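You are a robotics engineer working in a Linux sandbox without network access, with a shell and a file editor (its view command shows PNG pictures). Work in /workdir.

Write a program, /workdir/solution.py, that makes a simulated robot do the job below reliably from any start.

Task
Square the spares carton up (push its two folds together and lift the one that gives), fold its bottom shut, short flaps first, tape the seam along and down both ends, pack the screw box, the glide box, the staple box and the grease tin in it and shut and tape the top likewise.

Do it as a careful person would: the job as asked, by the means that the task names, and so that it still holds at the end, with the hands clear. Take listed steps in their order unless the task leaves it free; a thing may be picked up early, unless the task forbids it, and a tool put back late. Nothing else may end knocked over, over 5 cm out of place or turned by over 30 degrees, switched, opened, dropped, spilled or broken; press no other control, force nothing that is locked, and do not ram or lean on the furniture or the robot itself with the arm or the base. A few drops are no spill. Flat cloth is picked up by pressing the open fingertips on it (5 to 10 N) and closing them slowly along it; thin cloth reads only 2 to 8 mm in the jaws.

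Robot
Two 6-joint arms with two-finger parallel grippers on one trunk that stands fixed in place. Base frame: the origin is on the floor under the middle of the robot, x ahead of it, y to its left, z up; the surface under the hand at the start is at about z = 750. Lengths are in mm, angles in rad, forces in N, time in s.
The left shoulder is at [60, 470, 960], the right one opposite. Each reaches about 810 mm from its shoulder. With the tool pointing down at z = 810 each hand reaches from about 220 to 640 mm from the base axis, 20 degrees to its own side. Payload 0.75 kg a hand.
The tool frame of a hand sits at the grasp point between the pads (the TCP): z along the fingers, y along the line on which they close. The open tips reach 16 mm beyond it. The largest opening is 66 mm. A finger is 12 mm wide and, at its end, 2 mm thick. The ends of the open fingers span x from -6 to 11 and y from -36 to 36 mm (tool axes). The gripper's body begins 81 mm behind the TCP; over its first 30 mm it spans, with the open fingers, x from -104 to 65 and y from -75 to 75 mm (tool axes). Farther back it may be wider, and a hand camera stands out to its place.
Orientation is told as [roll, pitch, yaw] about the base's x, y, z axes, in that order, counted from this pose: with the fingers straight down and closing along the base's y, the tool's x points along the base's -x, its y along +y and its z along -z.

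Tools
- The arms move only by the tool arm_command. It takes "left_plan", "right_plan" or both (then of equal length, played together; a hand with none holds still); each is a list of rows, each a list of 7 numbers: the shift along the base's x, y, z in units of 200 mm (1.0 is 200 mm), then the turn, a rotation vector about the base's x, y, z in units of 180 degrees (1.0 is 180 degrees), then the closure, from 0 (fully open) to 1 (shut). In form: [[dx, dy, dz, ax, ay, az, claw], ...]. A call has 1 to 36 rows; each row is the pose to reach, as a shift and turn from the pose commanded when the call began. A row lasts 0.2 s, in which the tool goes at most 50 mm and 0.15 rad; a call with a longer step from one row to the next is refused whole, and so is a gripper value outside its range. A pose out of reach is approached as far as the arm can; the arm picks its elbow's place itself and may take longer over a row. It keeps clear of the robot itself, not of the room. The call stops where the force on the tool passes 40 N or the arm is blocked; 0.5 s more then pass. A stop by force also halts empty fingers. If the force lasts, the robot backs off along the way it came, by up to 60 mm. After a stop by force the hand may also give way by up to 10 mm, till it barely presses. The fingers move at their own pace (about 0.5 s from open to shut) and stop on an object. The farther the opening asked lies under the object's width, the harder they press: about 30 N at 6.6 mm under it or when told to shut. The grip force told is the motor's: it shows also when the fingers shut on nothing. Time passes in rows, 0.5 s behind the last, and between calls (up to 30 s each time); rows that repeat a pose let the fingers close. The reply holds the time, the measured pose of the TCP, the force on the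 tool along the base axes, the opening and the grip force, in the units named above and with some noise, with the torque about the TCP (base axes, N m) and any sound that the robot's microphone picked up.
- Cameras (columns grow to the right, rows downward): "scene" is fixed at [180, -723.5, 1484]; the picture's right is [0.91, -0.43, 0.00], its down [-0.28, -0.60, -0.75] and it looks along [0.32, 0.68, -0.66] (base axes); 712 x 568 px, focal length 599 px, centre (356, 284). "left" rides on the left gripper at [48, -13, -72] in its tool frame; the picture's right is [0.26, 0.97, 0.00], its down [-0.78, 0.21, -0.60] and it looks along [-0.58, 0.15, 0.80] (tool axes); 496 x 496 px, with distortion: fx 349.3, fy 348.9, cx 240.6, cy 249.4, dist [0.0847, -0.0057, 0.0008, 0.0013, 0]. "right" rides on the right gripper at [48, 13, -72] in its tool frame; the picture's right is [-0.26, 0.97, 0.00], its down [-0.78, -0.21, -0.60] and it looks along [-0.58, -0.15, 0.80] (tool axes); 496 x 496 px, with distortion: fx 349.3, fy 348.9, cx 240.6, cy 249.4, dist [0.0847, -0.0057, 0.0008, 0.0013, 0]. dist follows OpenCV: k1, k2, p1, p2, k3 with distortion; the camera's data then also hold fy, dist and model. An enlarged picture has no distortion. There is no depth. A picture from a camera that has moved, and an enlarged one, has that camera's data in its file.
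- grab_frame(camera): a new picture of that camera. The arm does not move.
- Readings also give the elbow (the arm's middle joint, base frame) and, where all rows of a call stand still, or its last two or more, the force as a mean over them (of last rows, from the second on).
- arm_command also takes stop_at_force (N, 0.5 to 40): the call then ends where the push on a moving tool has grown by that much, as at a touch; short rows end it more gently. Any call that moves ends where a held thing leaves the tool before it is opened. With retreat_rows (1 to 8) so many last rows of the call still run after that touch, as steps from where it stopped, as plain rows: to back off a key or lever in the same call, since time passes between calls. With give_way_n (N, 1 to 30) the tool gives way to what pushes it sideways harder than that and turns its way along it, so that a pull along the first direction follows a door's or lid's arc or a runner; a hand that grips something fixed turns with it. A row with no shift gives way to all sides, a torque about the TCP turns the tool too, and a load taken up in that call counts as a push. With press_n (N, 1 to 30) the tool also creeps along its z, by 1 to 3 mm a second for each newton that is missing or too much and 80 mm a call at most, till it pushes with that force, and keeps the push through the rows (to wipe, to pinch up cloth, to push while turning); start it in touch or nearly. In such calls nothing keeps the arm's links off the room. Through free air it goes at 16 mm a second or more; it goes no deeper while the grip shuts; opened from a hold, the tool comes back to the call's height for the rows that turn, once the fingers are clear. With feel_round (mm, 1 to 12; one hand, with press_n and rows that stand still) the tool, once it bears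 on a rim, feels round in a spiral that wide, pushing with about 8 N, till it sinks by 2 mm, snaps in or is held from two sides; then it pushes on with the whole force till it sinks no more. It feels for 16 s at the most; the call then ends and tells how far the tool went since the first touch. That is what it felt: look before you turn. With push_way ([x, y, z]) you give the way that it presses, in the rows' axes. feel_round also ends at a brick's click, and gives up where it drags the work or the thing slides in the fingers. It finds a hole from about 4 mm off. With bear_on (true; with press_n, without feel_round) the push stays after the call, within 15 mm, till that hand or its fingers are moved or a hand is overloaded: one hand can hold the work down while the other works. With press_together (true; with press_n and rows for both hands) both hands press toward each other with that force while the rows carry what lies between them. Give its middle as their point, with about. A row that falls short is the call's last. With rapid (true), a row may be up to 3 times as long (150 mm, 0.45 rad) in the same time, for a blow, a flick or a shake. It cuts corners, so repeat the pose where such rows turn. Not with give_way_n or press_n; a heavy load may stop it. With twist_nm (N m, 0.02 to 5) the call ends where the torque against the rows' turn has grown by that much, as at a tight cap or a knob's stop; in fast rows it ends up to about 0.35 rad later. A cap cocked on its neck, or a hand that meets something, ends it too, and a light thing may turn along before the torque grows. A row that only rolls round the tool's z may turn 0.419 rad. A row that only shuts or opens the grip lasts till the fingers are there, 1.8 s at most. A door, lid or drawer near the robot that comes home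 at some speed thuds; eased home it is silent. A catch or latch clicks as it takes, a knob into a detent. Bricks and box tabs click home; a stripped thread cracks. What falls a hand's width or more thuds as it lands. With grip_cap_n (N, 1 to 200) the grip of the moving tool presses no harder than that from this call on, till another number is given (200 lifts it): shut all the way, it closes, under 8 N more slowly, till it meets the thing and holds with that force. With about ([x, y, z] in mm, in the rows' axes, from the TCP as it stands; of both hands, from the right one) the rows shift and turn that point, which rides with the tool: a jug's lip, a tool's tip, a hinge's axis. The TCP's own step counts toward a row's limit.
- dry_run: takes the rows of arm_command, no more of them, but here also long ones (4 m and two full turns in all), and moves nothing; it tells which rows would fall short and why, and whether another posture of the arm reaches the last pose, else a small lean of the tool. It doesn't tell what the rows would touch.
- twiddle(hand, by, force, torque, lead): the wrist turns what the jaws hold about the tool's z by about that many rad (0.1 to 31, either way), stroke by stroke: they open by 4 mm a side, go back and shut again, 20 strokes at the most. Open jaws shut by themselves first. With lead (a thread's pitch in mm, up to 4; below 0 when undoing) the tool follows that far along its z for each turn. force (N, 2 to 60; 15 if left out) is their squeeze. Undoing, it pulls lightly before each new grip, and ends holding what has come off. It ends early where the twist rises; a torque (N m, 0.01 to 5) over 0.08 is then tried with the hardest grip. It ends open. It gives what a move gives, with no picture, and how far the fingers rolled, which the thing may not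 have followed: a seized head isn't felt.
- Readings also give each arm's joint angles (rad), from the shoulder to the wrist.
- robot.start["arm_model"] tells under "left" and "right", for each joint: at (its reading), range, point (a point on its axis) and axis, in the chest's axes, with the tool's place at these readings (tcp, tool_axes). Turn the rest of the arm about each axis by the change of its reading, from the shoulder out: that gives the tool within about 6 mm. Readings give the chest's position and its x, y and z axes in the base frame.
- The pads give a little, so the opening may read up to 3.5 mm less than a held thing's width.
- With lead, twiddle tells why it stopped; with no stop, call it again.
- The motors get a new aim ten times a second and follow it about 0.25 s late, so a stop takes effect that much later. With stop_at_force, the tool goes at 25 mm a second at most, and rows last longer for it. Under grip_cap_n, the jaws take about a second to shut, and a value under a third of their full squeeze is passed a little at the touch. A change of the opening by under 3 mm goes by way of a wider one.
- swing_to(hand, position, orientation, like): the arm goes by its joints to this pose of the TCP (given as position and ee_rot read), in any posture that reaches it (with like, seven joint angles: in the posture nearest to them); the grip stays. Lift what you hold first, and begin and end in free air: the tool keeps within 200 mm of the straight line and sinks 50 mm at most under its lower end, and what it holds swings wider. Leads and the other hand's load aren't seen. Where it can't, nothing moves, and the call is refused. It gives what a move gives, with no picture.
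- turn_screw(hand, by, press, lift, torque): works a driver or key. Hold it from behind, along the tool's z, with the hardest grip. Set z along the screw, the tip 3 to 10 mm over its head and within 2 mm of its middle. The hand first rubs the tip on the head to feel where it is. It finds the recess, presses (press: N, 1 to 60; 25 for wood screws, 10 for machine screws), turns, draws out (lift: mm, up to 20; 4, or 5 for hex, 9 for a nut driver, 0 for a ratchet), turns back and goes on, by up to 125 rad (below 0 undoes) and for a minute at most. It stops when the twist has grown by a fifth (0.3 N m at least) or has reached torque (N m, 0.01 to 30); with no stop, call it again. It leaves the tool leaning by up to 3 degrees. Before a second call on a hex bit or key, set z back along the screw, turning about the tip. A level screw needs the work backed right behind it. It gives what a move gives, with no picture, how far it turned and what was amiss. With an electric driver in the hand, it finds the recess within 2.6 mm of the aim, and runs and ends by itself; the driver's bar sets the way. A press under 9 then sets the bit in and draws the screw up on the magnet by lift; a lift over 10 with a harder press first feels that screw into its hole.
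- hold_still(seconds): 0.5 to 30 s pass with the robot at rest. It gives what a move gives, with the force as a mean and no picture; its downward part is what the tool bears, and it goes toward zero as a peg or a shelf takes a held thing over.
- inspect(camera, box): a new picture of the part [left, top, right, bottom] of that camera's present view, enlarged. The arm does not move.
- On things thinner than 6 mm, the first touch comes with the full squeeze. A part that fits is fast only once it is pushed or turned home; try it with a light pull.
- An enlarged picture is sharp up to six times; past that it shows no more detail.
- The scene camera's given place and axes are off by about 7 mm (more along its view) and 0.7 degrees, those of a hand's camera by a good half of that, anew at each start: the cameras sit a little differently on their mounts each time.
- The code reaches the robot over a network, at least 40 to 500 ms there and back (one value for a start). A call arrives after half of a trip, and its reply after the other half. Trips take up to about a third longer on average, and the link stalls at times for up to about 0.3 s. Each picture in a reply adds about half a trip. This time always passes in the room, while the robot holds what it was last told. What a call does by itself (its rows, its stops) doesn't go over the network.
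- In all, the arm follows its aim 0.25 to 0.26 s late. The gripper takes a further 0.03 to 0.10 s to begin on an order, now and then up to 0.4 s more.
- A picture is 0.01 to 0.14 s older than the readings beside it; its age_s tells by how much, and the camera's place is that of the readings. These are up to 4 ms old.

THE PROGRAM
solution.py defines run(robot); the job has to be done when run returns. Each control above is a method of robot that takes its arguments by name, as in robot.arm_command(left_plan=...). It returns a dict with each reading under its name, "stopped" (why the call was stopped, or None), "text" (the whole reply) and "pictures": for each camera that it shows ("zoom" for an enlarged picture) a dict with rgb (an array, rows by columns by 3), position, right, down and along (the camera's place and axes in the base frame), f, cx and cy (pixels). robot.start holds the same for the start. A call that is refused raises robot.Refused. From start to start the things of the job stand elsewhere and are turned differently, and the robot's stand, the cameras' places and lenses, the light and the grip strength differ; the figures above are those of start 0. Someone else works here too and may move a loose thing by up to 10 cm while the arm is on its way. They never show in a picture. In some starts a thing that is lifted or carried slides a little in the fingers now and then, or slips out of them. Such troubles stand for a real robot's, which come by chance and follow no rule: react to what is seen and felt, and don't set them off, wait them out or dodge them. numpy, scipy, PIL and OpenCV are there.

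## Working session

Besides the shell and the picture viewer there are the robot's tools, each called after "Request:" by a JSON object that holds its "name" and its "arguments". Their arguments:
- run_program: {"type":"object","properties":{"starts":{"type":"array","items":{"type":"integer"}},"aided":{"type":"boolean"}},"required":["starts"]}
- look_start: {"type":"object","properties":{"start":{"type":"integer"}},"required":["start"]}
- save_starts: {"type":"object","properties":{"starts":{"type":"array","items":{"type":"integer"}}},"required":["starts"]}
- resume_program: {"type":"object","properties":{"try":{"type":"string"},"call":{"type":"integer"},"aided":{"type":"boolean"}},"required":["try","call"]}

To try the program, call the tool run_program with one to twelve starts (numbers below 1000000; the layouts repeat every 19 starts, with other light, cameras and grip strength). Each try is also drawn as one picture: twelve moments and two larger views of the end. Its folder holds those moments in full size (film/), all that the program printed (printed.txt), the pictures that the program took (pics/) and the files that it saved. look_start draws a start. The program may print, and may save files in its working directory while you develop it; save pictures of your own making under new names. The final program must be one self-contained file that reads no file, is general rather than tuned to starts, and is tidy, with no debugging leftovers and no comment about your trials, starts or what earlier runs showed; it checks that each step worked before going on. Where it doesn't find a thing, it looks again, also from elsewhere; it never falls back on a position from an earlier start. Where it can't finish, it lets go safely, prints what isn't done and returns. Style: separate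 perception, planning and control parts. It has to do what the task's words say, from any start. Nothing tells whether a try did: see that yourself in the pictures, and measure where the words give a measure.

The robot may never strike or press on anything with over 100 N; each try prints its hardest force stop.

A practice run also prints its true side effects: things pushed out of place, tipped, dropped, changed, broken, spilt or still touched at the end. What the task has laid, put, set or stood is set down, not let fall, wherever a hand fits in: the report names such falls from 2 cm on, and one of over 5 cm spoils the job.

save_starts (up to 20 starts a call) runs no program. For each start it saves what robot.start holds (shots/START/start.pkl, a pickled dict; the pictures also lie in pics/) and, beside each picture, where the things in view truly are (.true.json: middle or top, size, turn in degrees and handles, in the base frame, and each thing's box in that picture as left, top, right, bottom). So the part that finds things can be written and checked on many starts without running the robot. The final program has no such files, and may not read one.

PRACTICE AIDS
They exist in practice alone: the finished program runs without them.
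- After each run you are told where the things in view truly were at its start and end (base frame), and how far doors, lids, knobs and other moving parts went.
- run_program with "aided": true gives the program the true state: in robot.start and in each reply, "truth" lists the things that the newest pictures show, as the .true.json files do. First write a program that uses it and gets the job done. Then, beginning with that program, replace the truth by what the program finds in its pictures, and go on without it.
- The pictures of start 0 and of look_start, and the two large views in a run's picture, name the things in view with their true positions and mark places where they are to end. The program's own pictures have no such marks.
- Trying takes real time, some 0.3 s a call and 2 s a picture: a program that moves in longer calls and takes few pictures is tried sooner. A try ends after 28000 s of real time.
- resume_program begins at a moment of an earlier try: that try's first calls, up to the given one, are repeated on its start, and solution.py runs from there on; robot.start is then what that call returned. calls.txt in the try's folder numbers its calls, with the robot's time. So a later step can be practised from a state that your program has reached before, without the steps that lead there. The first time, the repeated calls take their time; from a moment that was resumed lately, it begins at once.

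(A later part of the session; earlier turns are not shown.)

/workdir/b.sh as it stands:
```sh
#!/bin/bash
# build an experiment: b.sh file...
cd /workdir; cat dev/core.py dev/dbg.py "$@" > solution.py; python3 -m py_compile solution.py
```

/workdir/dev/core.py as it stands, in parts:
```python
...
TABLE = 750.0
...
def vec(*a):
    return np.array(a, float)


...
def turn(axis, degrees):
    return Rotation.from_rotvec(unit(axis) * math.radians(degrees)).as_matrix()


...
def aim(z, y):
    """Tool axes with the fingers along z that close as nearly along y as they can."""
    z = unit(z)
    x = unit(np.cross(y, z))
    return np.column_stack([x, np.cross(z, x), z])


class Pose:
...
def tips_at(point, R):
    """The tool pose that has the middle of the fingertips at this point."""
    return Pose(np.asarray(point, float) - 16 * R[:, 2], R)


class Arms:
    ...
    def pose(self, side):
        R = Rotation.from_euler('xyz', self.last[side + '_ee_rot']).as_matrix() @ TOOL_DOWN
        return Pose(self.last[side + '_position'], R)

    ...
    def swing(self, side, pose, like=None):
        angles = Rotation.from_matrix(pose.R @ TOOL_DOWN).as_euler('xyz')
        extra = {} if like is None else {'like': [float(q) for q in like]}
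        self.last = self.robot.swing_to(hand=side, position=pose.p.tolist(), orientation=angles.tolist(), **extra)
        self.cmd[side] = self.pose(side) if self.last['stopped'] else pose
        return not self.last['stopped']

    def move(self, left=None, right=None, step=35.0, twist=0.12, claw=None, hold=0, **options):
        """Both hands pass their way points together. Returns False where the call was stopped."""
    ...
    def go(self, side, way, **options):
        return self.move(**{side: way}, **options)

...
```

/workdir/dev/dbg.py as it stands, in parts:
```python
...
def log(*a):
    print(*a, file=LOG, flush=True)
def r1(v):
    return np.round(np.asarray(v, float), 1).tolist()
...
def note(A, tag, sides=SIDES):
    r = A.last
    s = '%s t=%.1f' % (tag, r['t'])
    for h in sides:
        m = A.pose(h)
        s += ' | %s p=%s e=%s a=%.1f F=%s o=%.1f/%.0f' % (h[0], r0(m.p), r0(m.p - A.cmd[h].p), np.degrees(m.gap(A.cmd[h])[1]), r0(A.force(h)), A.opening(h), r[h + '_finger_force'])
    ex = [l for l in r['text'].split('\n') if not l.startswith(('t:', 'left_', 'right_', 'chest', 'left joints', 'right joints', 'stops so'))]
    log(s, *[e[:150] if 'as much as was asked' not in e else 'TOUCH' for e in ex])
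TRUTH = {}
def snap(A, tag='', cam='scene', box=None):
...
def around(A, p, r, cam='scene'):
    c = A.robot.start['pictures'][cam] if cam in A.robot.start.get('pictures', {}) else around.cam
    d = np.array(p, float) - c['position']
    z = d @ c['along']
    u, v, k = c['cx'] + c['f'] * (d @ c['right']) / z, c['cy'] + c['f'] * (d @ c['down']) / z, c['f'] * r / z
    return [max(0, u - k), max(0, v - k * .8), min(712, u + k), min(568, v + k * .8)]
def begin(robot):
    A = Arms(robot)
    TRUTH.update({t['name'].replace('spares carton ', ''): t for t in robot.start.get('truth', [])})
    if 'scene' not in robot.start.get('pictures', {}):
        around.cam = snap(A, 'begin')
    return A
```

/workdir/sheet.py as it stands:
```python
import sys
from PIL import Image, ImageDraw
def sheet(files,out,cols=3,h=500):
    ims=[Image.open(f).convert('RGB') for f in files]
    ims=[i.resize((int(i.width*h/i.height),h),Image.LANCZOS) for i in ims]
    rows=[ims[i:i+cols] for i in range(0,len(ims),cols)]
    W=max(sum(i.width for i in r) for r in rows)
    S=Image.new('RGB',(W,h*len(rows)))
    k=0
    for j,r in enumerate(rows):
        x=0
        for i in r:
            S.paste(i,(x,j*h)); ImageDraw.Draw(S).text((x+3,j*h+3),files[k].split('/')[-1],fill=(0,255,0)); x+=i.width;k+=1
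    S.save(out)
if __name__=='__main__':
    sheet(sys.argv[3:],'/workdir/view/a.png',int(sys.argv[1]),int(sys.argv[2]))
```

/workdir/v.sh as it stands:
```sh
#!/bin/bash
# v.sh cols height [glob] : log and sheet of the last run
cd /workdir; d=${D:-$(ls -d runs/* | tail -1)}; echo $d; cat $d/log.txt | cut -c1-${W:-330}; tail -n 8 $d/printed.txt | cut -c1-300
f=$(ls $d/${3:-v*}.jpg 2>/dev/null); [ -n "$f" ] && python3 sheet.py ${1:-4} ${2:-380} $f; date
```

Request:
{"name": "run_program", "arguments": {"starts": [17], "aided": true}}

```text
start 17: the program ran to its end; ended at 34 s after 24 calls; force stops 0; side effects: none; picture: runs/011_start17/film.png
truly, at the start (base frame, mm): spares carton middle [379.0, -100.0, 752.0], turned -90.0 degrees; screw box middle [328.0, 226.0, 771.0], turned -90.0 degrees; spares carton inside top [337.0, -100.0, 828.0], turned -90.0 degrees; glide box middle [432.0, 134.0, 781.0], turned -90.0 degrees; staple box middle [330.0, 134.0, 768.0], turned -90.0 degrees; grease tin middle [432.0, 226.0, 774.0], turned -90.0 degrees; picking tray middle [380.0, 180.0, 757.0], turned -90.0 degrees; spares carton left bottom flap middle [297.0, -65.0, 758.0], turned to 0.0 degrees (shut 90.0, open 0.0); spares carton front bottom flap middle [293.0, -100.0, 752.0], turned to 0.0 degrees (shut 90.0, open 0.0); spares carton left wall middle [379.0, -65.0, 758.0], turned to 2.0 degrees (shut 90.0, open 0.0); spares carton back bottom flap middle [293.0, -250.0, 761.0], turned to 0.0 degrees (shut 90.0, open 0.0); spares carton back wall middle [379.0, -250.0, 761.0], turned to 178.0 degrees (shut 90.0, open 0.0); spares carton left top flap middle [462.0, -65.0, 758.0], turned to 0.0 degrees (shut 90.0, open 0.0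); spares carton right bottom flap middle [297.0, -285.0, 754.0], turned to -0.0 degrees (shut 90.0, open 0.0); spares carton front top flap middle [466.0, -100.0, 752.0], turned to 0.0 degrees (shut 90.0, open 0.0); screw middle [586.0, 24.0, 821.0], turned -90.0 degrees
truly, at the end (base frame, mm): spares carton middle [391.0, -94.0, 752.0], turned -93.0 degrees; screw box middle [328.0, 226.0, 771.0], turned -90.0 degrees; spares carton inside top [349.0, -91.0, 828.0], turned -93.0 degrees; glide box middle [432.0, 134.0, 781.0], turned -90.0 degrees; staple box middle [330.0, 134.0, 768.0], turned -90.0 degrees; grease tin middle [432.0, 226.0, 774.0], turned -90.0 degrees; spares carton front bottom flap middle [305.0, -89.0, 752.0], turned to -0.0 degrees (shut 90.0, open 0.0); spares carton left bottom flap middle [311.0, -54.0, 758.0], turned to 0.0 degrees (shut 90.0, open 0.0); spares carton right wall middle [380.0, -279.0, 754.0], turned to 2.0 degrees (shut 90.0, open 0.0); spares carton back wall middle [382.0, -244.0, 761.0], turned to 178.0 degrees (shut 90.0, open 0.0); spares carton right bottom flap middle [298.0, -274.0, 754.0], turned to -0.0 degrees (shut 90.0, open 0.0); spares carton right top flap middle [462.0, -284.0, 754.0], turned to -0.0 degrees (shut 90.0, open 0.0); spares carton left wall middle [393.0, -59.0, 758.0], turned to 2.0 degrees (shut 90.0, open 0.0); spares carton back bottom flap middle [296.0, -238.0, 761.0], turned to 0.0 degrees (shut 90.0, open 0.0); spares carton back top flap middle [468.0, -249.0, 761.0], turned to 0.0 degrees (shut 90.0, open 0.0); red tape gun middle [409.0, -530.0, 779.0], turned 0.0 degrees
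truly, parts that move: spares carton left bottom flap turns from 90 (shut) to 0 (open) degrees: 0 at the start, 0 to 0 on the way, 0 at the end; spares carton front bottom flap turns from 90 (shut) to 0 (open) degrees: 0 at the start, 0 to 0 on the way, -0 at the end; spares carton left wall turns from 90 (shut) to 0 (open) degrees: 2 at the start, 2 to 2 on the way, 2 at the end; spares carton back bottom flap turns from 90 (shut) to 0 (open) degrees: 0 at the start, 0 to 0 on the way, 0 at the end; spares carton back wall turns from 90 (shut) to 0 (open) degrees: 178 at the start, 178 to 178 on the way, 178 at the end; spares carton left top flap turns from 90 (shut) to 0 (open) degrees: 0 at the start, 0 to 0 on the way, 0 at the end; spares carton right bottom flap turns from 90 (shut) to 0 (open) degrees: -0 at the start, -0 to -0 on the way, -0 at the end; spares carton front top flap turns from 90 (shut) to 0 (open) degrees: 0 at the start, 0 to 0 on the way, 0 at the end
```

```bash
cd /workdir; ./v.sh 5 300
```

```text
runs/011_start17
down t=9.5 | l p=232,-79,771 e=-1,2,8 a=0.6 F=-4,13,22 o=41.5/4
up t=14.5 | l p=232,-83,772 e=-3,6,-8 a=1.4 F=-3,12,4 o=40.2/0
  snap 1 l bbf=0 btf=0 bw=178 fbf=0 ftf=0 lbf=0 ltf=0 lw=2 rbf=-0 | ton 379,-100,752 y-90 t0 | gun 409,-530,779 y0 t0
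in t=17.0 | l p=252,-85,772 e=-5,5,-7 a=1.2 F=-5,14,2 o=40.2/0
  snap 2 l bbf=0 btf=0 bw=178 fbf=0 ftf=0 lbf=0 ltf=0 lw=2 rbf=-0 | ton 387,-100,752 y-93 t0 | gun 409,-530,779 y0 t0
press t=19.1 | l p=254,-91,771 e=-3,-1,6 a=0.4 F=-3,9,13 o=39.5/0
  snap 3 l bbf=0 btf=0 bw=178 fbf=0 ftf=0 lbf=0 ltf=0 lw=2 rbf=-0 | ton 389,-101,752 y-94 t0 | gun 409,-530,779 y0 t0
  snap 4 s bbf=0 btf=0 bw=178 fbf=0 ftf=0 lbf=0 ltf=0 lw=2 rbf=-0 | ton 389,-101,752 y-94 t0 | gun 409,-530,779 y0 t0
down t=22.3 | r p=374,-388,769 e=-5,1,9 a=1.9 F=-10,-1,16 o=64.6/0
in t=25.2 | r p=376,-361,769 e=-3,-1,4 a=1.6 F=1,-1,0 o=65.7/0
  snap 5 r bbf=0 btf=0 bw=178 fbf=-0 lbf=0 lw=2 rbf=-0 rtf=-0 rw=2 | ton 391,-94,752 y-93 t0 | gun 409,-530,779 y0 t0
a6 t=27.3 | l p=255,-92,771 e=-2,-2,6 a=0.6 F=-3,7,11 o=39.5/0 | r p=375,-360,781 e=-4,-1,-1 a=2.0 F=4,-1,-7 o=65.7/0
  snap 6 a6 bbf=0 btf=0 bw=178 fbf=-0 lbf=0 lw=2 rbf=-0 rtf=-0 rw=2 | ton 391,-94,752 y-93 t0 | gun 409,-530,779 y0 t0
a12 t=29.2 | l p=255,-92,771 e=-2,-2,6 a=0.6 F=-3,8,12 o=39.8/0 | r p=375,-358,796 e=-4,-2,-1 a=2.0 F=6,0,-7 o=65.7/0
  snap 7 a12 bbf=0 btf=0 bw=178 fbf=-0 lbf=0 lw=2 rbf=-0 rtf=-0 rw=2 | ton 391,-94,752 y-93 t0 | gun 409,-530,779 y0 t0
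a20 t=31.4 | l p=255,-92,771 e=-2,-2,6 a=0.6 F=-3,6,13 o=39.7/0 | r p=374,-352,815 e=-5,-1,0 a=2.1 F=6,1,-7 o=65.7/0
  snap 8 a20 bbf=0 btf=0 bw=178 fbf=-0 lbf=0 lw=2 rbf=-0 rtf=-0 rw=2 | ton 391,-94,752 y-93 t0 | gun 409,-530,779 y0 t0
a30 t=33.7 | l p=255,-92,771 e=-2,-2,6 a=0.6 F=-3,6,13 o=39.7/0 | r p=372,-342,834 e=-7,-1,-3 a=2.6 F=-1,1,-7 o=65.7/0
  snap 9 a30 bbf=0 btf=0 bw=178 fbf=-0 lbf=0 lw=2 rbf=-0 rtf=-0 rw=2 | ton 391,-94,752 y-93 t0 | gun 409,-530,779 y0 t0
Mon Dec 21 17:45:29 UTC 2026
```

View /workdir/view/a.png

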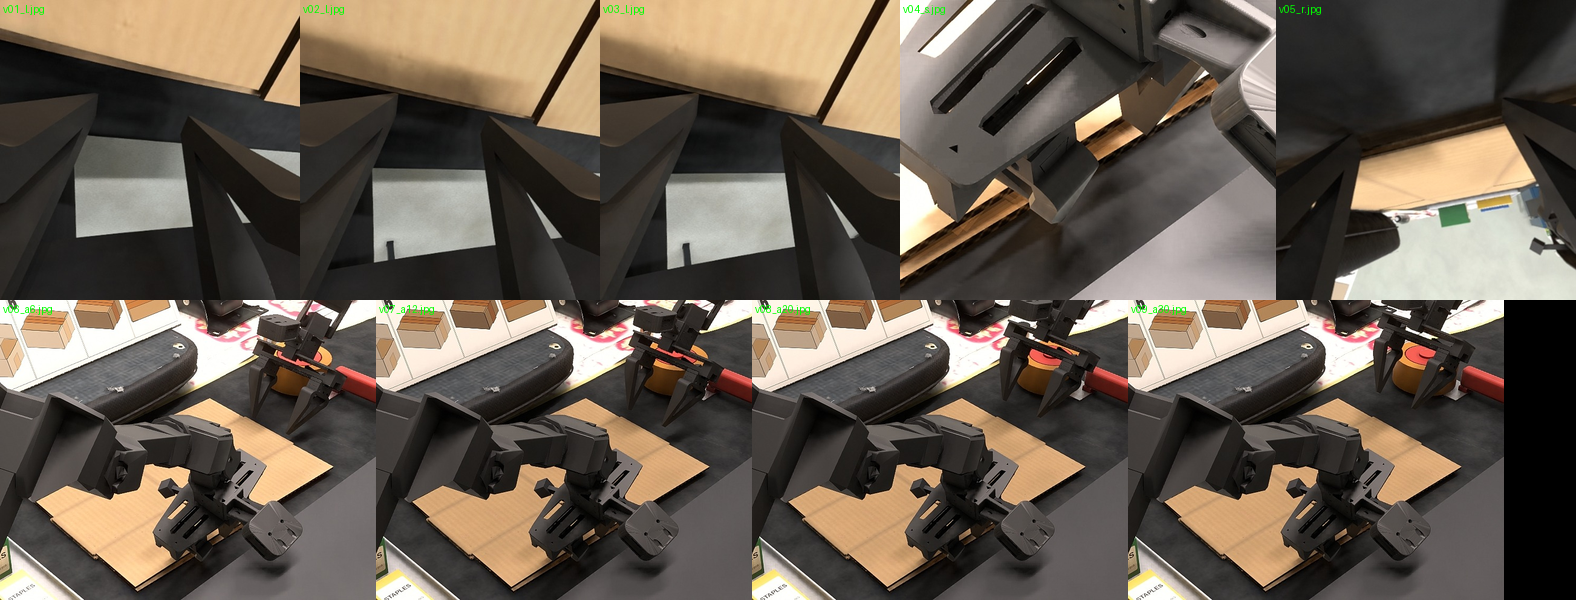

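```bash
cd /workdir; cat > dev/e1.py <<'E'
def frame():
    c = TRUTH['spares carton']
    return Pose([c['centre'][0], c['centre'][1], TABLE], turn(Z, c['yaw']))
def run(robot):
    A = begin(robot)
    C = frame()
    u, v = C.R[:, 0], C.R[:, 1]
    def H(b, z):
        Q = turn(u, 8) @ turn(v, -14) @ aim(-Z, u)
        return Pose(C @ vec(-35, b, z) - Q @ vec(9, -21, 16), Q)
    L = lambda a, z, t=24: tips_at(C @ vec(a, 0, z), turn(v, -t) @ aim(-Z, v))
    def R(a, z, t=35):
        Q = turn(v, t) @ aim(-Z, -u)
        return Pose(C @ vec(a, 0, z) - Q @ vec(3, -34, 16), Q)
    A.swing('left', H(-135, 120))
    A.move(H(-135, 25), R(280, 25), hold=2, claw={'left': .4})
    z0 = None
    for b in (-133, -126, -123, -120, -117, -114):
        A.go('left', H(b, 24), step=12)
        A.go('left', H(b, -8), step=8, hold=2)
        e = C.R.T @ (A.pose('left').p - H(0, 0).p); log(b, r1(e))
        z0 = e[2] if z0 is None else z0
        if e[2] - z0 > 2: break
    A.go('left', H(b, -12)); snap(A, 'l', 'left')
    A.go('right', R(280, -3), step=6, hold=2); note(A, 'down', ['right'])
    A.go('right', R(236, 0), step=4, hold=2); note(A, 'in', ['right']); snap(A, 'r', 'right')
    for a in (6, 12, 20, 30):
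        t = math.radians(a)
        A.go('right', R(110 + 128 * math.cos(t), 4 + 128 * math.sin(t)), step=5); note(A, 'a%d' % a); snap(A, 'a%d' % a, box=around(A, C @ vec(75, 0, 40), 260))
E
./b.sh dev/e1.py
```

```text
(no output)
```

Request:
{"name": "run_program", "arguments": {"starts": [17], "aided": true}}

```text
start 17: the program ran to its end; ended at 40 s after 27 calls; force stops 0; side effects: carton right is still touched; carton back bottom is still touched; picture: runs/012_start17/film.png
truly, at the start (base frame, mm): spares carton middle [379.0, -100.0, 752.0], turned -90.0 degrees; screw box middle [328.0, 226.0, 771.0], turned -90.0 degrees; spares carton inside top [337.0, -100.0, 828.0], turned -90.0 degrees; glide box middle [432.0, 134.0, 781.0], turned -90.0 degrees; staple box middle [330.0, 134.0, 768.0], turned -90.0 degrees; grease tin middle [432.0, 226.0, 774.0], turned -90.0 degrees; picking tray middle [380.0, 180.0, 757.0], turned -90.0 degrees; spares carton left bottom flap middle [297.0, -65.0, 758.0], turned to 0.0 degrees (shut 90.0, open 0.0); spares carton front bottom flap middle [293.0, -100.0, 752.0], turned to 0.0 degrees (shut 90.0, open 0.0); spares carton left wall middle [379.0, -65.0, 758.0], turned to 2.0 degrees (shut 90.0, open 0.0); spares carton back bottom flap middle [293.0, -250.0, 761.0], turned to 0.0 degrees (shut 90.0, open 0.0); spares carton back wall middle [379.0, -250.0, 761.0], turned to 178.0 degrees (shut 90.0, open 0.0); spares carton left top flap middle [462.0, -65.0, 758.0], turned to 0.0 degrees (shut 90.0, open 0.0); spares carton right bottom flap middle [297.0, -285.0, 754.0], turned to -0.0 degrees (shut 90.0, open 0.0); spares carton front top flap middle [466.0, -100.0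, 752.0], turned to 0.0 degrees (shut 90.0, open 0.0); screw middle [586.0, 24.0, 821.0], turned -90.0 degrees
truly, at the end (base frame, mm): spares carton middle [392.0, -77.0, 771.0], turned -92.0 degrees; screw box middle [328.0, 226.0, 771.0], turned -90.0 degrees; spares carton inside top [349.0, -62.0, 846.0], turned -92.0 degrees; glide box middle [432.0, 134.0, 781.0], turned -90.0 degrees; staple box middle [330.0, 134.0, 768.0], turned -90.0 degrees; grease tin middle [432.0, 226.0, 774.0], turned -90.0 degrees; spares carton front bottom flap middle [305.0, -74.0, 771.0], turned to -0.1 degrees (shut 90.0, open 0.0); spares carton right wall middle [385.0, -259.0, 806.0], turned to 2.0 degrees (shut 90.0, open 0.0); spares carton left bottom flap middle [310.0, -38.0, 771.0], turned to 0.4 degrees (shut 90.0, open 0.0); spares carton back wall middle [386.0, -223.0, 806.0], turned to 178.0 degrees (shut 90.0, open 0.0); spares carton right bottom flap middle [302.0, -255.0, 805.0], turned to -0.2 degrees (shut 90.0, open 0.0); spares carton right top flap middle [467.0, -261.0, 806.0], turned to -0.1 degrees (shut 90.0, open 0.0); spares carton back bottom flap middle [300.0, -220.0, 805.0], turned to 0.7 degrees (shut 90.0, open 0.0); spares carton back top flap middle [472.0, -226.0, 807.0], turned to 0.1 degrees (shut 90.0, open 0.0); spares carton left wall middle [393.0, -41.0, 771.0], turned to 2.0 degrees (shut 90.0, open 0.0); spares carton front top flap middle [478.0, -80.0, 772.0], turned to -0.1 degrees (shut 90.0, open 0.0)
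truly, parts that move: spares carton left bottom flap turns from 90 (shut) to 0 (open) degrees: 0 at the start, 0 to 2.6 on the way, 0.4 at the end; spares carton front bottom flap turns from 90 (shut) to 0 (open) degrees: 0 at the start, -2.2 to 0 on the way, -0.1 at the end; spares carton left wall turns from 90 (shut) to 0 (open) degrees: 2 at the start, 2 to 4.8 on the way, 2 at the end; spares carton back bottom flap turns from 90 (shut) to 0 (open) degrees: 0 at the start, 0 to 0.7 on the way, 0.7 at the end; spares carton back wall turns from 90 (shut) to 0 (open) degrees: 178 at the start, 175.2 to 178 on the way, 178 at the end; spares carton left top flap turns from 90 (shut) to 0 (open) degrees: 0 at the start, 0 to 0 on the way, 0 at the end; spares carton right bottom flap turns from 90 (shut) to 0 (open) degrees: -0 at the start, -0.2 to -0 on the way, -0.2 at the end; spares carton front top flap turns from 90 (shut) to 0 (open) degrees: 0 at the start, -0.1 to 0 on the way, -0.1 at the end
```

```bash
cd /workdir; ./v.sh 3 300
```

```text
runs/012_start17
-133 [-2.5, -135.3, 1.4]
-126 [-0.6, -125.8, 1.8]
-123 [-1.3, -123.3, 1.7]
-120 [6.0, -117.9, 1.7]
-117 [-5.3, -119.5, 1.4]
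-114 [2.0, -112.8, 3.7]
  snap 1 l bbf=0 btf=0 bw=178 fbf=-0.1 ftf=0 lbf=0 ltf=0 lw=2 rbf=-0 | ton 387,-104,752 y-91 t0 | gun 409,-530,779 y0 t0
down t=27.6 | r p=381,-362,786 e=-1,-1,7 a=1.0 F=3,-1,4 o=65.6/0
in t=31.2 | r p=385,-338,784 e=3,-21,1 a=1.9 F=-2,-12,0 o=65.6/0
  snap 2 r bbf=0 btf=0 bw=178 fbf=-0.1 lbf=0 lw=2 rbf=-0 rtf=-0 rw=2 | ton 388,-103,752 y-90 t0 | gun 409,-530,779 y0 t0
a6 t=33.3 | l p=255,-85,773 e=0,-1,0 a=0.4 F=-5,13,19 o=40.9/3 | r p=384,-337,796 e=2,-18,-4 a=1.7 F=4,-9,-10 o=65.6/1
  snap 3 a6 bbf=0 btf=0 bw=175.2 fbf=-0.4 lbf=0.9 lw=4.8 rbf=-0 rtf=-0 rw=4.8 | ton 387,-102,760 y-90 t4 | gun 409,-530,779 y0 t0
a12 t=35.2 | l p=254,-86,773 e=-1,-1,0 a=0.4 F=-6,16,21 o=40.9/3 | r p=384,-336,808 e=2,-20,-5 a=1.9 F=3,-9,-10 o=65.6/1
  snap 4 a12 bbf=0 btf=0 bw=175.5 fbf=-2.1 lbf=2.5 lw=4.5 rbf=-0 rtf=-0 rw=4.5 | ton 386,-102,774 y-90 t9 | gun 409,-530,779 y0 t0
a20 t=37.4 | l p=254,-86,773 e=-1,-1,0 a=0.1 F=-5,12,20 o=41.0/2 | r p=385,-334,826 e=3,-23,-5 a=2.2 F=1,-11,-8 o=65.6/0
  snap 5 a20 bbf=0 btf=0 bw=176.1 fbf=-2.2 lbf=2.6 lw=3.9 rbf=-0 rtf=-0 rw=3.9 | ton 382,-99,795 y-88 t19 | gun 409,-530,779 y0 t0
a30 t=39.7 | l p=254,-86,771 e=-1,-2,-2 a=0.1 F=-5,12,18 o=40.4/0 | r p=376,-309,847 e=-6,-7,-4 a=1.4 F=1,-1,-8 o=65.6/0
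  snap 6 a30 bbf=0.7 btf=0.1 bw=178 fbf=-0.1 ftf=-0.1 lbf=0.5 lw=2 rbf=-0.2 rtf=-0.1 rw=2 | ton 392,-77,771 y-92 t10
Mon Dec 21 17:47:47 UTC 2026
```

View /workdir/view/a.png

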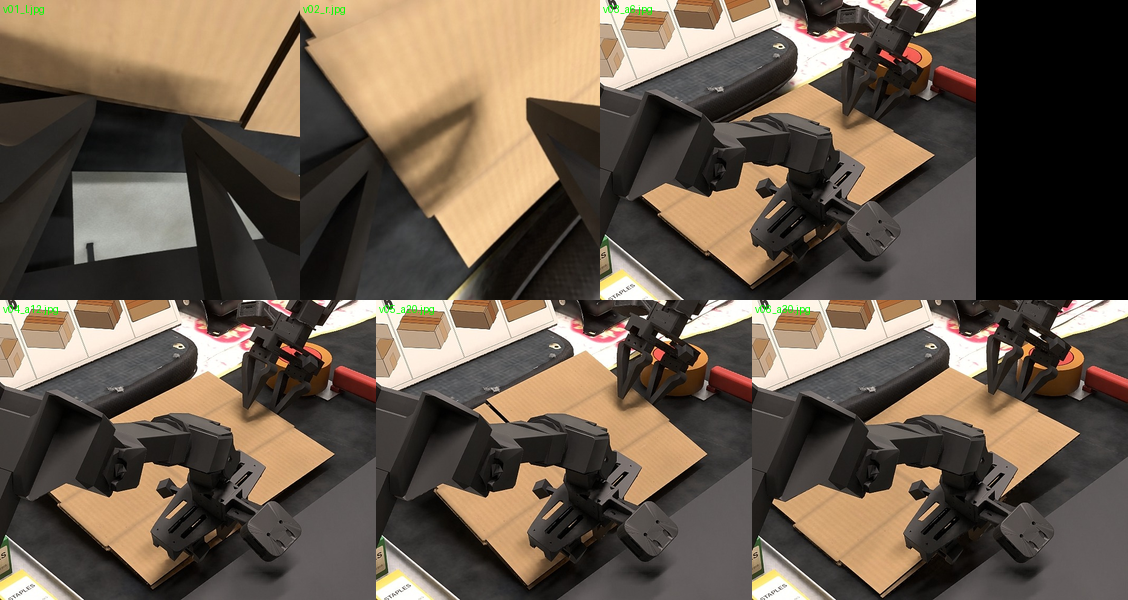

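```bash
cd /workdir; ls; cat dev/core.py; cat dev/dbg.py; cat b.sh v.sh
```

```text
__pycache__
b.sh
dev
ortho.py
pics
runs
sheet.py
shots
solution.py
start0
v.sh
view
import math
import numpy as np
import cv2
from scipy.spatial.transform import Rotation

X, Y, Z = np.eye(3)
TABLE = 750.0
TOOL_DOWN = np.diag([-1.0, 1.0, -1.0])
SIDES = ('left', 'right')


def vec(*a):
    return np.array(a, float)


def unit(v):
    return np.asarray(v, float) / np.linalg.norm(v)


def turn(axis, degrees):
    return Rotation.from_rotvec(unit(axis) * math.radians(degrees)).as_matrix()


def rotvec(R):
    return Rotation.from_matrix(R).as_rotvec()


def aim(z, y):
    """Tool axes with the fingers along z that close as nearly along y as they can."""
    z = unit(z)
    x = unit(np.cross(y, z))
    return np.column_stack([x, np.cross(z, x), z])


class Pose:
    def __init__(self, p=(0, 0, 0), R=np.eye(3)):
        self.p, self.R = np.array(p, float), np.array(R, float)

    def __matmul__(self, other):
        if isinstance(other, Pose):
            return Pose(self.p + self.R @ other.p, self.R @ other.R)
        return np.asarray(other, float) @ self.R.T + self.p

    def __add__(self, shift):
        return Pose(self.p + shift, self.R)

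    def __sub__(self, shift):
        return Pose(self.p - shift, self.R)

    def inv(self):
        return Pose(-self.R.T @ self.p, self.R.T)

    def turned(self, axis, degrees, about):
        Q = turn(axis, degrees)
        return Pose(about + Q @ (self.p - about), Q @ self.R)

    def toward(self, other, s):
        Q = Rotation.from_rotvec(s * rotvec(other.R @ self.R.T)).as_matrix()
        return Pose(self.p + s * (other.p - self.p), Q @ self.R)

    def gap(self, other):
        return np.linalg.norm(other.p - self.p), np.linalg.norm(rotvec(other.R @ self.R.T))


def tips_at(point, R):
    """The tool pose that has the middle of the fingertips at this point."""
    return Pose(np.asarray(point, float) - 16 * R[:, 2], R)


class Arms:
    """Keeps the commanded poses and turns way points into rows."""

    def __init__(self, robot):
        self.robot = robot
        self.last = robot.start
        self.cmd = {s: self.pose(s) for s in SIDES}
        self.claw = {s: 0.0 if self.last[s + '_opening'] > 60 else 1.0 for s in SIDES}

    def pose(self, side):
        R = Rotation.from_euler('xyz', self.last[side + '_ee_rot']).as_matrix() @ TOOL_DOWN
        return Pose(self.last[side + '_position'], R)

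    def opening(self, side):
        return self.last[side + '_opening']

    def force(self, side):
        return np.array(self.last.get(side + '_mean force', self.last[side + '_ft_force']))

    def joints(self, side):
        return np.array(self.last[side + '_joint angles'])

    def swing(self, side, pose, like=None):
        angles = Rotation.from_matrix(pose.R @ TOOL_DOWN).as_euler('xyz')
        extra = {} if like is None else {'like': [float(q) for q in like]}
        self.last = self.robot.swing_to(hand=side, position=pose.p.tolist(), orientation=angles.tolist(), **extra)
        self.cmd[side] = self.pose(side) if self.last['stopped'] else pose
        return not self.last['stopped']

    def move(self, left=None, right=None, step=35.0, twist=0.12, claw=None, hold=0, **options):
        """Both hands pass their way points together. Returns False where the call was stopped."""
        ways = {s: [w] if isinstance(w, Pose) else list(w) for s, w in zip(SIDES, (left, right)) if w is not None}
        self.claw.update(claw or {})
        for s in claw or {}:
            ways.setdefault(s, [self.cmd[s]])
        count = max(len(w) for w in ways.values())
        ways = {s: [self.cmd[s]] + w + w[-1:] * (count - len(w)) for s, w in ways.items()}
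        rows = {s: [] for s in ways}
        for i in range(count):
            gaps = [w[i].gap(w[i + 1]) for w in ways.values()]
            n = max(1, math.ceil(max(max(d / step, a / twist) for d, a in gaps)))
            for s, w in ways.items():
                rows[s] += [w[i].toward(w[i + 1], (k + 1) / n) for k in range(n)]
        for r in rows.values():
            r += r[-1:] * hold
        total, at = len(next(iter(rows.values()))), 0
        while at < total:
            n = min(36, total - at)
            for s, r in rows.items():
                n = next((k for k in range(1, n) if self.cmd[s].gap(r[at + k])[1] > 2.9), n)
            plans = {s + '_plan': [self._row(s, q) for q in r[at:at + n]] for s, r in rows.items()}
            self.last = self.robot.arm_command(**plans, **options)
            at += n
            short = any('out of reach' in key for key in self.last)
            for s, r in rows.items():
                self.cmd[s] = self.pose(s) if self.last['stopped'] or short else r[at - 1]
            if self.last['stopped'] or short:
                return False
        return True

    def _row(self, side, pose):
        base = self.cmd[side]
        return [*((pose.p - base.p) / 200).tolist(), *(rotvec(pose.R @ base.R.T) / math.pi).tolist(), self.claw[side]]

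    def go(self, side, way, **options):
        return self.move(**{side: way}, **options)

    def grip(self, side, closure, **options):
        return self.move(claw={side: closure}, **options)

    def settle(self, side, pose, tol=1.0, tries=4, axes=(1, 1, 1)):
        """Leads the command past the joints' friction until the reading is at the pose."""
        for _ in range(tries):
            now = self.pose(side)
            miss, twist = (pose.p - now.p) * axes, rotvec(pose.R @ now.R.T)
            if np.linalg.norm(miss) < tol:
                break
            cmd = self.cmd[side]
            if not self.go(side, Pose(cmd.p + miss, Rotation.from_rotvec(0.7 * twist).as_matrix() @ cmd.R), step=8, hold=1):
                break

LOG = open('log.txt', 'w')
def log(*a):
    print(*a, file=LOG, flush=True)
def r1(v):
    return np.round(np.asarray(v, float), 1).tolist()
def r0(v):
    return ','.join('%d' % round(x) for x in v)
def note(A, tag, sides=SIDES):
    r = A.last
    s = '%s t=%.1f' % (tag, r['t'])
    for h in sides:
        m = A.pose(h)
        s += ' | %s p=%s e=%s a=%.1f F=%s o=%.1f/%.0f' % (h[0], r0(m.p), r0(m.p - A.cmd[h].p), np.degrees(m.gap(A.cmd[h])[1]), r0(A.force(h)), A.opening(h), r[h + '_finger_force'])
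    ex = [l for l in r['text'].split('\n') if not l.startswith(('t:', 'left_', 'right_', 'chest', 'left joints', 'right joints', 'stops so'))]
    log(s, *[e[:150] if 'as much as was asked' not in e else 'TOUCH' for e in ex])
TRUTH = {}
def snap(A, tag='', cam='scene', box=None):
    r = A.robot.grab_frame(camera=cam) if box is None else A.robot.inspect(camera=cam, box=[int(b) for b in box])
    pic = r['pictures'][cam if box is None else 'zoom']
    snap.n = getattr(snap, 'n', 0) + 1
    cv2.imwrite('v%02d_%s.jpg' % (snap.n, tag), pic['rgb'][:, :, ::-1], [1, 92])
    now = {t['name'].replace('spares carton ', ''): t for t in r.get('truth', [])}
    TRUTH.update(now)
    s = ' '.join('%s=%g' % (''.join(w[0] for w in n.split()), t['now']) for n, t in sorted(now.items()) if 'now' in t)
    for n in ('spares carton', 'red tape gun'):
        if n in now: s += ' | %s %s y%d t%s' % (n[-3:], r0(now[n]['centre']), now[n]['yaw'], now[n]['tilt'])
    log('  snap', snap.n, tag, s)
    return pic
def around(A, p, r, cam='scene'):
    c = A.robot.start['pictures'][cam] if cam in A.robot.start.get('pictures', {}) else around.cam
    d = np.array(p, float) - c['position']
    z = d @ c['along']
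    u, v, k = c['cx'] + c['f'] * (d @ c['right']) / z, c['cy'] + c['f'] * (d @ c['down']) / z, c['f'] * r / z
    return [max(0, u - k), max(0, v - k * .8), min(712, u + k), min(568, v + k * .8)]
def begin(robot):
    A = Arms(robot)
    TRUTH.update({t['name'].replace('spares carton ', ''): t for t in robot.start.get('truth', [])})
    if 'scene' not in robot.start.get('pictures', {}):
        around.cam = snap(A, 'begin')
    return A
#!/bin/bash
# build an experiment: b.sh file...
cd /workdir; cat dev/core.py dev/dbg.py "$@" > solution.py; python3 -m py_compile solution.py
#!/bin/bash
# v.sh cols height [glob] : log and sheet of the last run
cd /workdir; d=${D:-$(ls -d runs/* | tail -1)}; echo $d; cat $d/log.txt | cut -c1-${W:-330}; tail -n 8 $d/printed.txt | cut -c1-300
f=$(ls $d/${3:-v*}.jpg 2>/dev/null); [ -n "$f" ] && python3 sheet.py ${1:-4} ${2:-380} $f; date
```

```bash
cd /workdir; cat dev/e1.py; cat shots/17/pics/000_scene.true.json | head -c 5000; ls runs runs/012*
```

```text
def frame():
    c = TRUTH['spares carton']
    return Pose([c['centre'][0], c['centre'][1], TABLE], turn(Z, c['yaw']))
def run(robot):
    A = begin(robot)
    C = frame()
    u, v = C.R[:, 0], C.R[:, 1]
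    def H(b, z):
        Q = turn(u, 8) @ turn(v, -14) @ aim(-Z, u)
        return Pose(C @ vec(-35, b, z) - Q @ vec(9, -21, 16), Q)
    L = lambda a, z, t=24: tips_at(C @ vec(a, 0, z), turn(v, -t) @ aim(-Z, v))
    def R(a, z, t=35):
        Q = turn(v, t) @ aim(-Z, -u)
        return Pose(C @ vec(a, 0, z) - Q @ vec(3, -34, 16), Q)
    A.swing('left', H(-135, 120))
    A.move(H(-135, 25), R(280, 25), hold=2, claw={'left': .4})
    z0 = None
    for b in (-133, -126, -123, -120, -117, -114):
        A.go('left', H(b, 24), step=12)
        A.go('left', H(b, -8), step=8, hold=2)
        e = C.R.T @ (A.pose('left').p - H(0, 0).p); log(b, r1(e))
        z0 = e[2] if z0 is None else z0
        if e[2] - z0 > 2: break
    A.go('left', H(b, -12)); snap(A, 'l', 'left')
    A.go('right', R(280, -3), step=6, hold=2); note(A, 'down', ['right'])
    A.go('right', R(236, 0), step=4, hold=2); note(A, 'in', ['right']); snap(A, 'r', 'right')
    for a in (6, 12, 20, 30):
        t = math.radians(a)
        A.go('right', R(110 + 128 * math.cos(t), 4 + 128 * math.sin(t)), step=5); note(A, 'a%d' % a); snap(A, 'a%d' % a, box=around(A, C @ vec(75, 0, 40), 260))
{"time_s": 0.0, "things": [{"name": "spares carton", "centre": [379.0, -100.0, 752.0], "size": [220.0, 96.0, 4.0], "yaw": -90.0, "tilt": 0, "foot_top_z": [750.0, 754.0], "box": [280, 359, 416, 417]}, {"name": "screw box", "centre": [328.0, 226.0, 771.0], "size": [50.0, 75.0, 35.0], "yaw": -90.0, "tilt": 0, "foot_top_z": [754.0, 789.0], "box": [137, 460, 220, 548]}, {"name": "spares carton inside", "top": [337.0, -100.0, 828.0], "size": [208.0, 138.0], "yaw": -90.0}, {"name": "glide box", "centre": [432.0, 134.0, 781.0], "size": [52.0, 70.0, 55.0], "yaw": -90.0, "tilt": 0, "foot_top_z": [754.0, 809.0], "box": [159, 365, 233, 447]}, {"name":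 "staple box", "centre": [330.0, 134.0, 768.0], "size": [45.0, 80.0, 28.0], "yaw": -90.0, "tilt": 0, "foot_top_z": [754.0, 782.0], "box": [211, 423, 286, 498]}, {"name": "grease tin", "centre": [432.0, 226.0, 774.0], "size": [52.0, 52.0, 40.0], "yaw": -90.0, "tilt": 0, "foot_top_z": [754.0, 794.0], "box": [102, 420, 153, 477]}, {"name": "picking tray", "centre": [380.0, 180.0, 757.0], "size": [200.0, 220.0, 14.0], "yaw": -90.0, "tilt": 0, "foot_top_z": [750.0, 764.0], "box": [66, 378, 315, 568]}, {"name": "spares carton left bottom flap", "centre": [297.0, -65.0, 758.0], "handles": [[267.0, -89.0, 759.0]], "moves": "turns", "axis": [0.0, -1.0, 0.03], "pivot": [335.0, -65.0, 758.0], "now": 0.0, "shut_open": [90.0, 0.0], "box": [329, 358, 451, 444]}, {"name": "spares carton front bottom flap", "centre": [293.0, -100.0, 752.0], "handles": [[263.0, -64.0, 752.0]], "moves": "turns", "axis": [0.0, 1.0, 0.0], "pivot": [331.0, -100.0, 752.0], "now": 0.0, "shut_open": [90.0, 0.0], "box": [332, 360, 487, 449]}, {"name": "spares carton left wall", "centre": [379.0, -65.0, 758.0], "moves": "turns", "axis": [-1.0, 0.0, 0.0], "pivot": [379.0, -140.0, 759.0], "now": 2.0, "shut_open": [90.0, 0.0], "box": [282, 329, 410, 413]}, {"name": "spares carton back bottom flap", "centre": [293.0, -250.0, 761.0], "handles": [[263.0, -286.0, 761.0]], "moves": "turns", "axis": [0.0, -1.0, 0.0], "pivot": [331.0, -250.0, 761.0], "now": 0.0, "shut_open": [90.0, 0.0], "box": [414, 297, 551, 385]}, {"name": "spares carton back wall", "centre": [379.0, -250.0, 761.0], "moves": "turns", "axis": [-1.0, 0.0, 0.0], "pivot": [379.0, -360.0, 759.0], "now": 178.0, "shut_open": [90.0, 0.0], "box": [362, 272, 510, 360]}, {"name": "spares carton left top flap", "centre": [462.0, -65.0, 758.0], "handles": [[492.0, -65.0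, 758.0]], "moves": "turns", "axis": [0.0, 1.0, -0.03], "pivot": [424.0, -65.0, 758.0], "now": 0.0, "shut_open": [90.0, 0.0], "box": [249, 307, 363, 377]}, {"name": "spares carton right bottom flap", "centre": [297.0, -285.0, 754.0], "handles": [[267.0, -261.0, 754.0]], "moves": "turns", "axis": [0.0, 1.0, -0.03], "pivot": [335.0, -285.0, 754.0], "now": -0.0, "shut_open": [90.0, 0.0], "box": [486, 338, 524, 365]}, {"name": "spares carton front top flap", "centre": [466.0, -100.0, 752.0], "handles": [[496.0, -100.0, 752.0]], "moves": "turns", "axis": [0.0, -1.0, 0.0], "pivot": [428.0, -100.0, 752.0], "now": 0.0, "shut_open": [90.0, 0.0], "box": [248, 308, 362, 378]}, {"name": "screw", "centre": [586.0, 24.0, 821.0], "size": [11.0, 11.0, 26.0], "yaw": -90.0, "tilt": 0, "foot_top_z": [808.0, 834.0], "box": [194, 283, 202, 288]}]}runs:
002_start4
003_start4
004_start17
005_start17
006_start17
007_start17
008_start14
009_start17
010_start17
011_start17
012_start17

runs/012_start17:
calls.txt
film
film.png
log.txt
pics
printed.txt
solution.py
v01_l.jpg
v02_r.jpg
v03_a6.jpg
v04_a12.jpg
v05_a20.jpg
v06_a30.jpg
```

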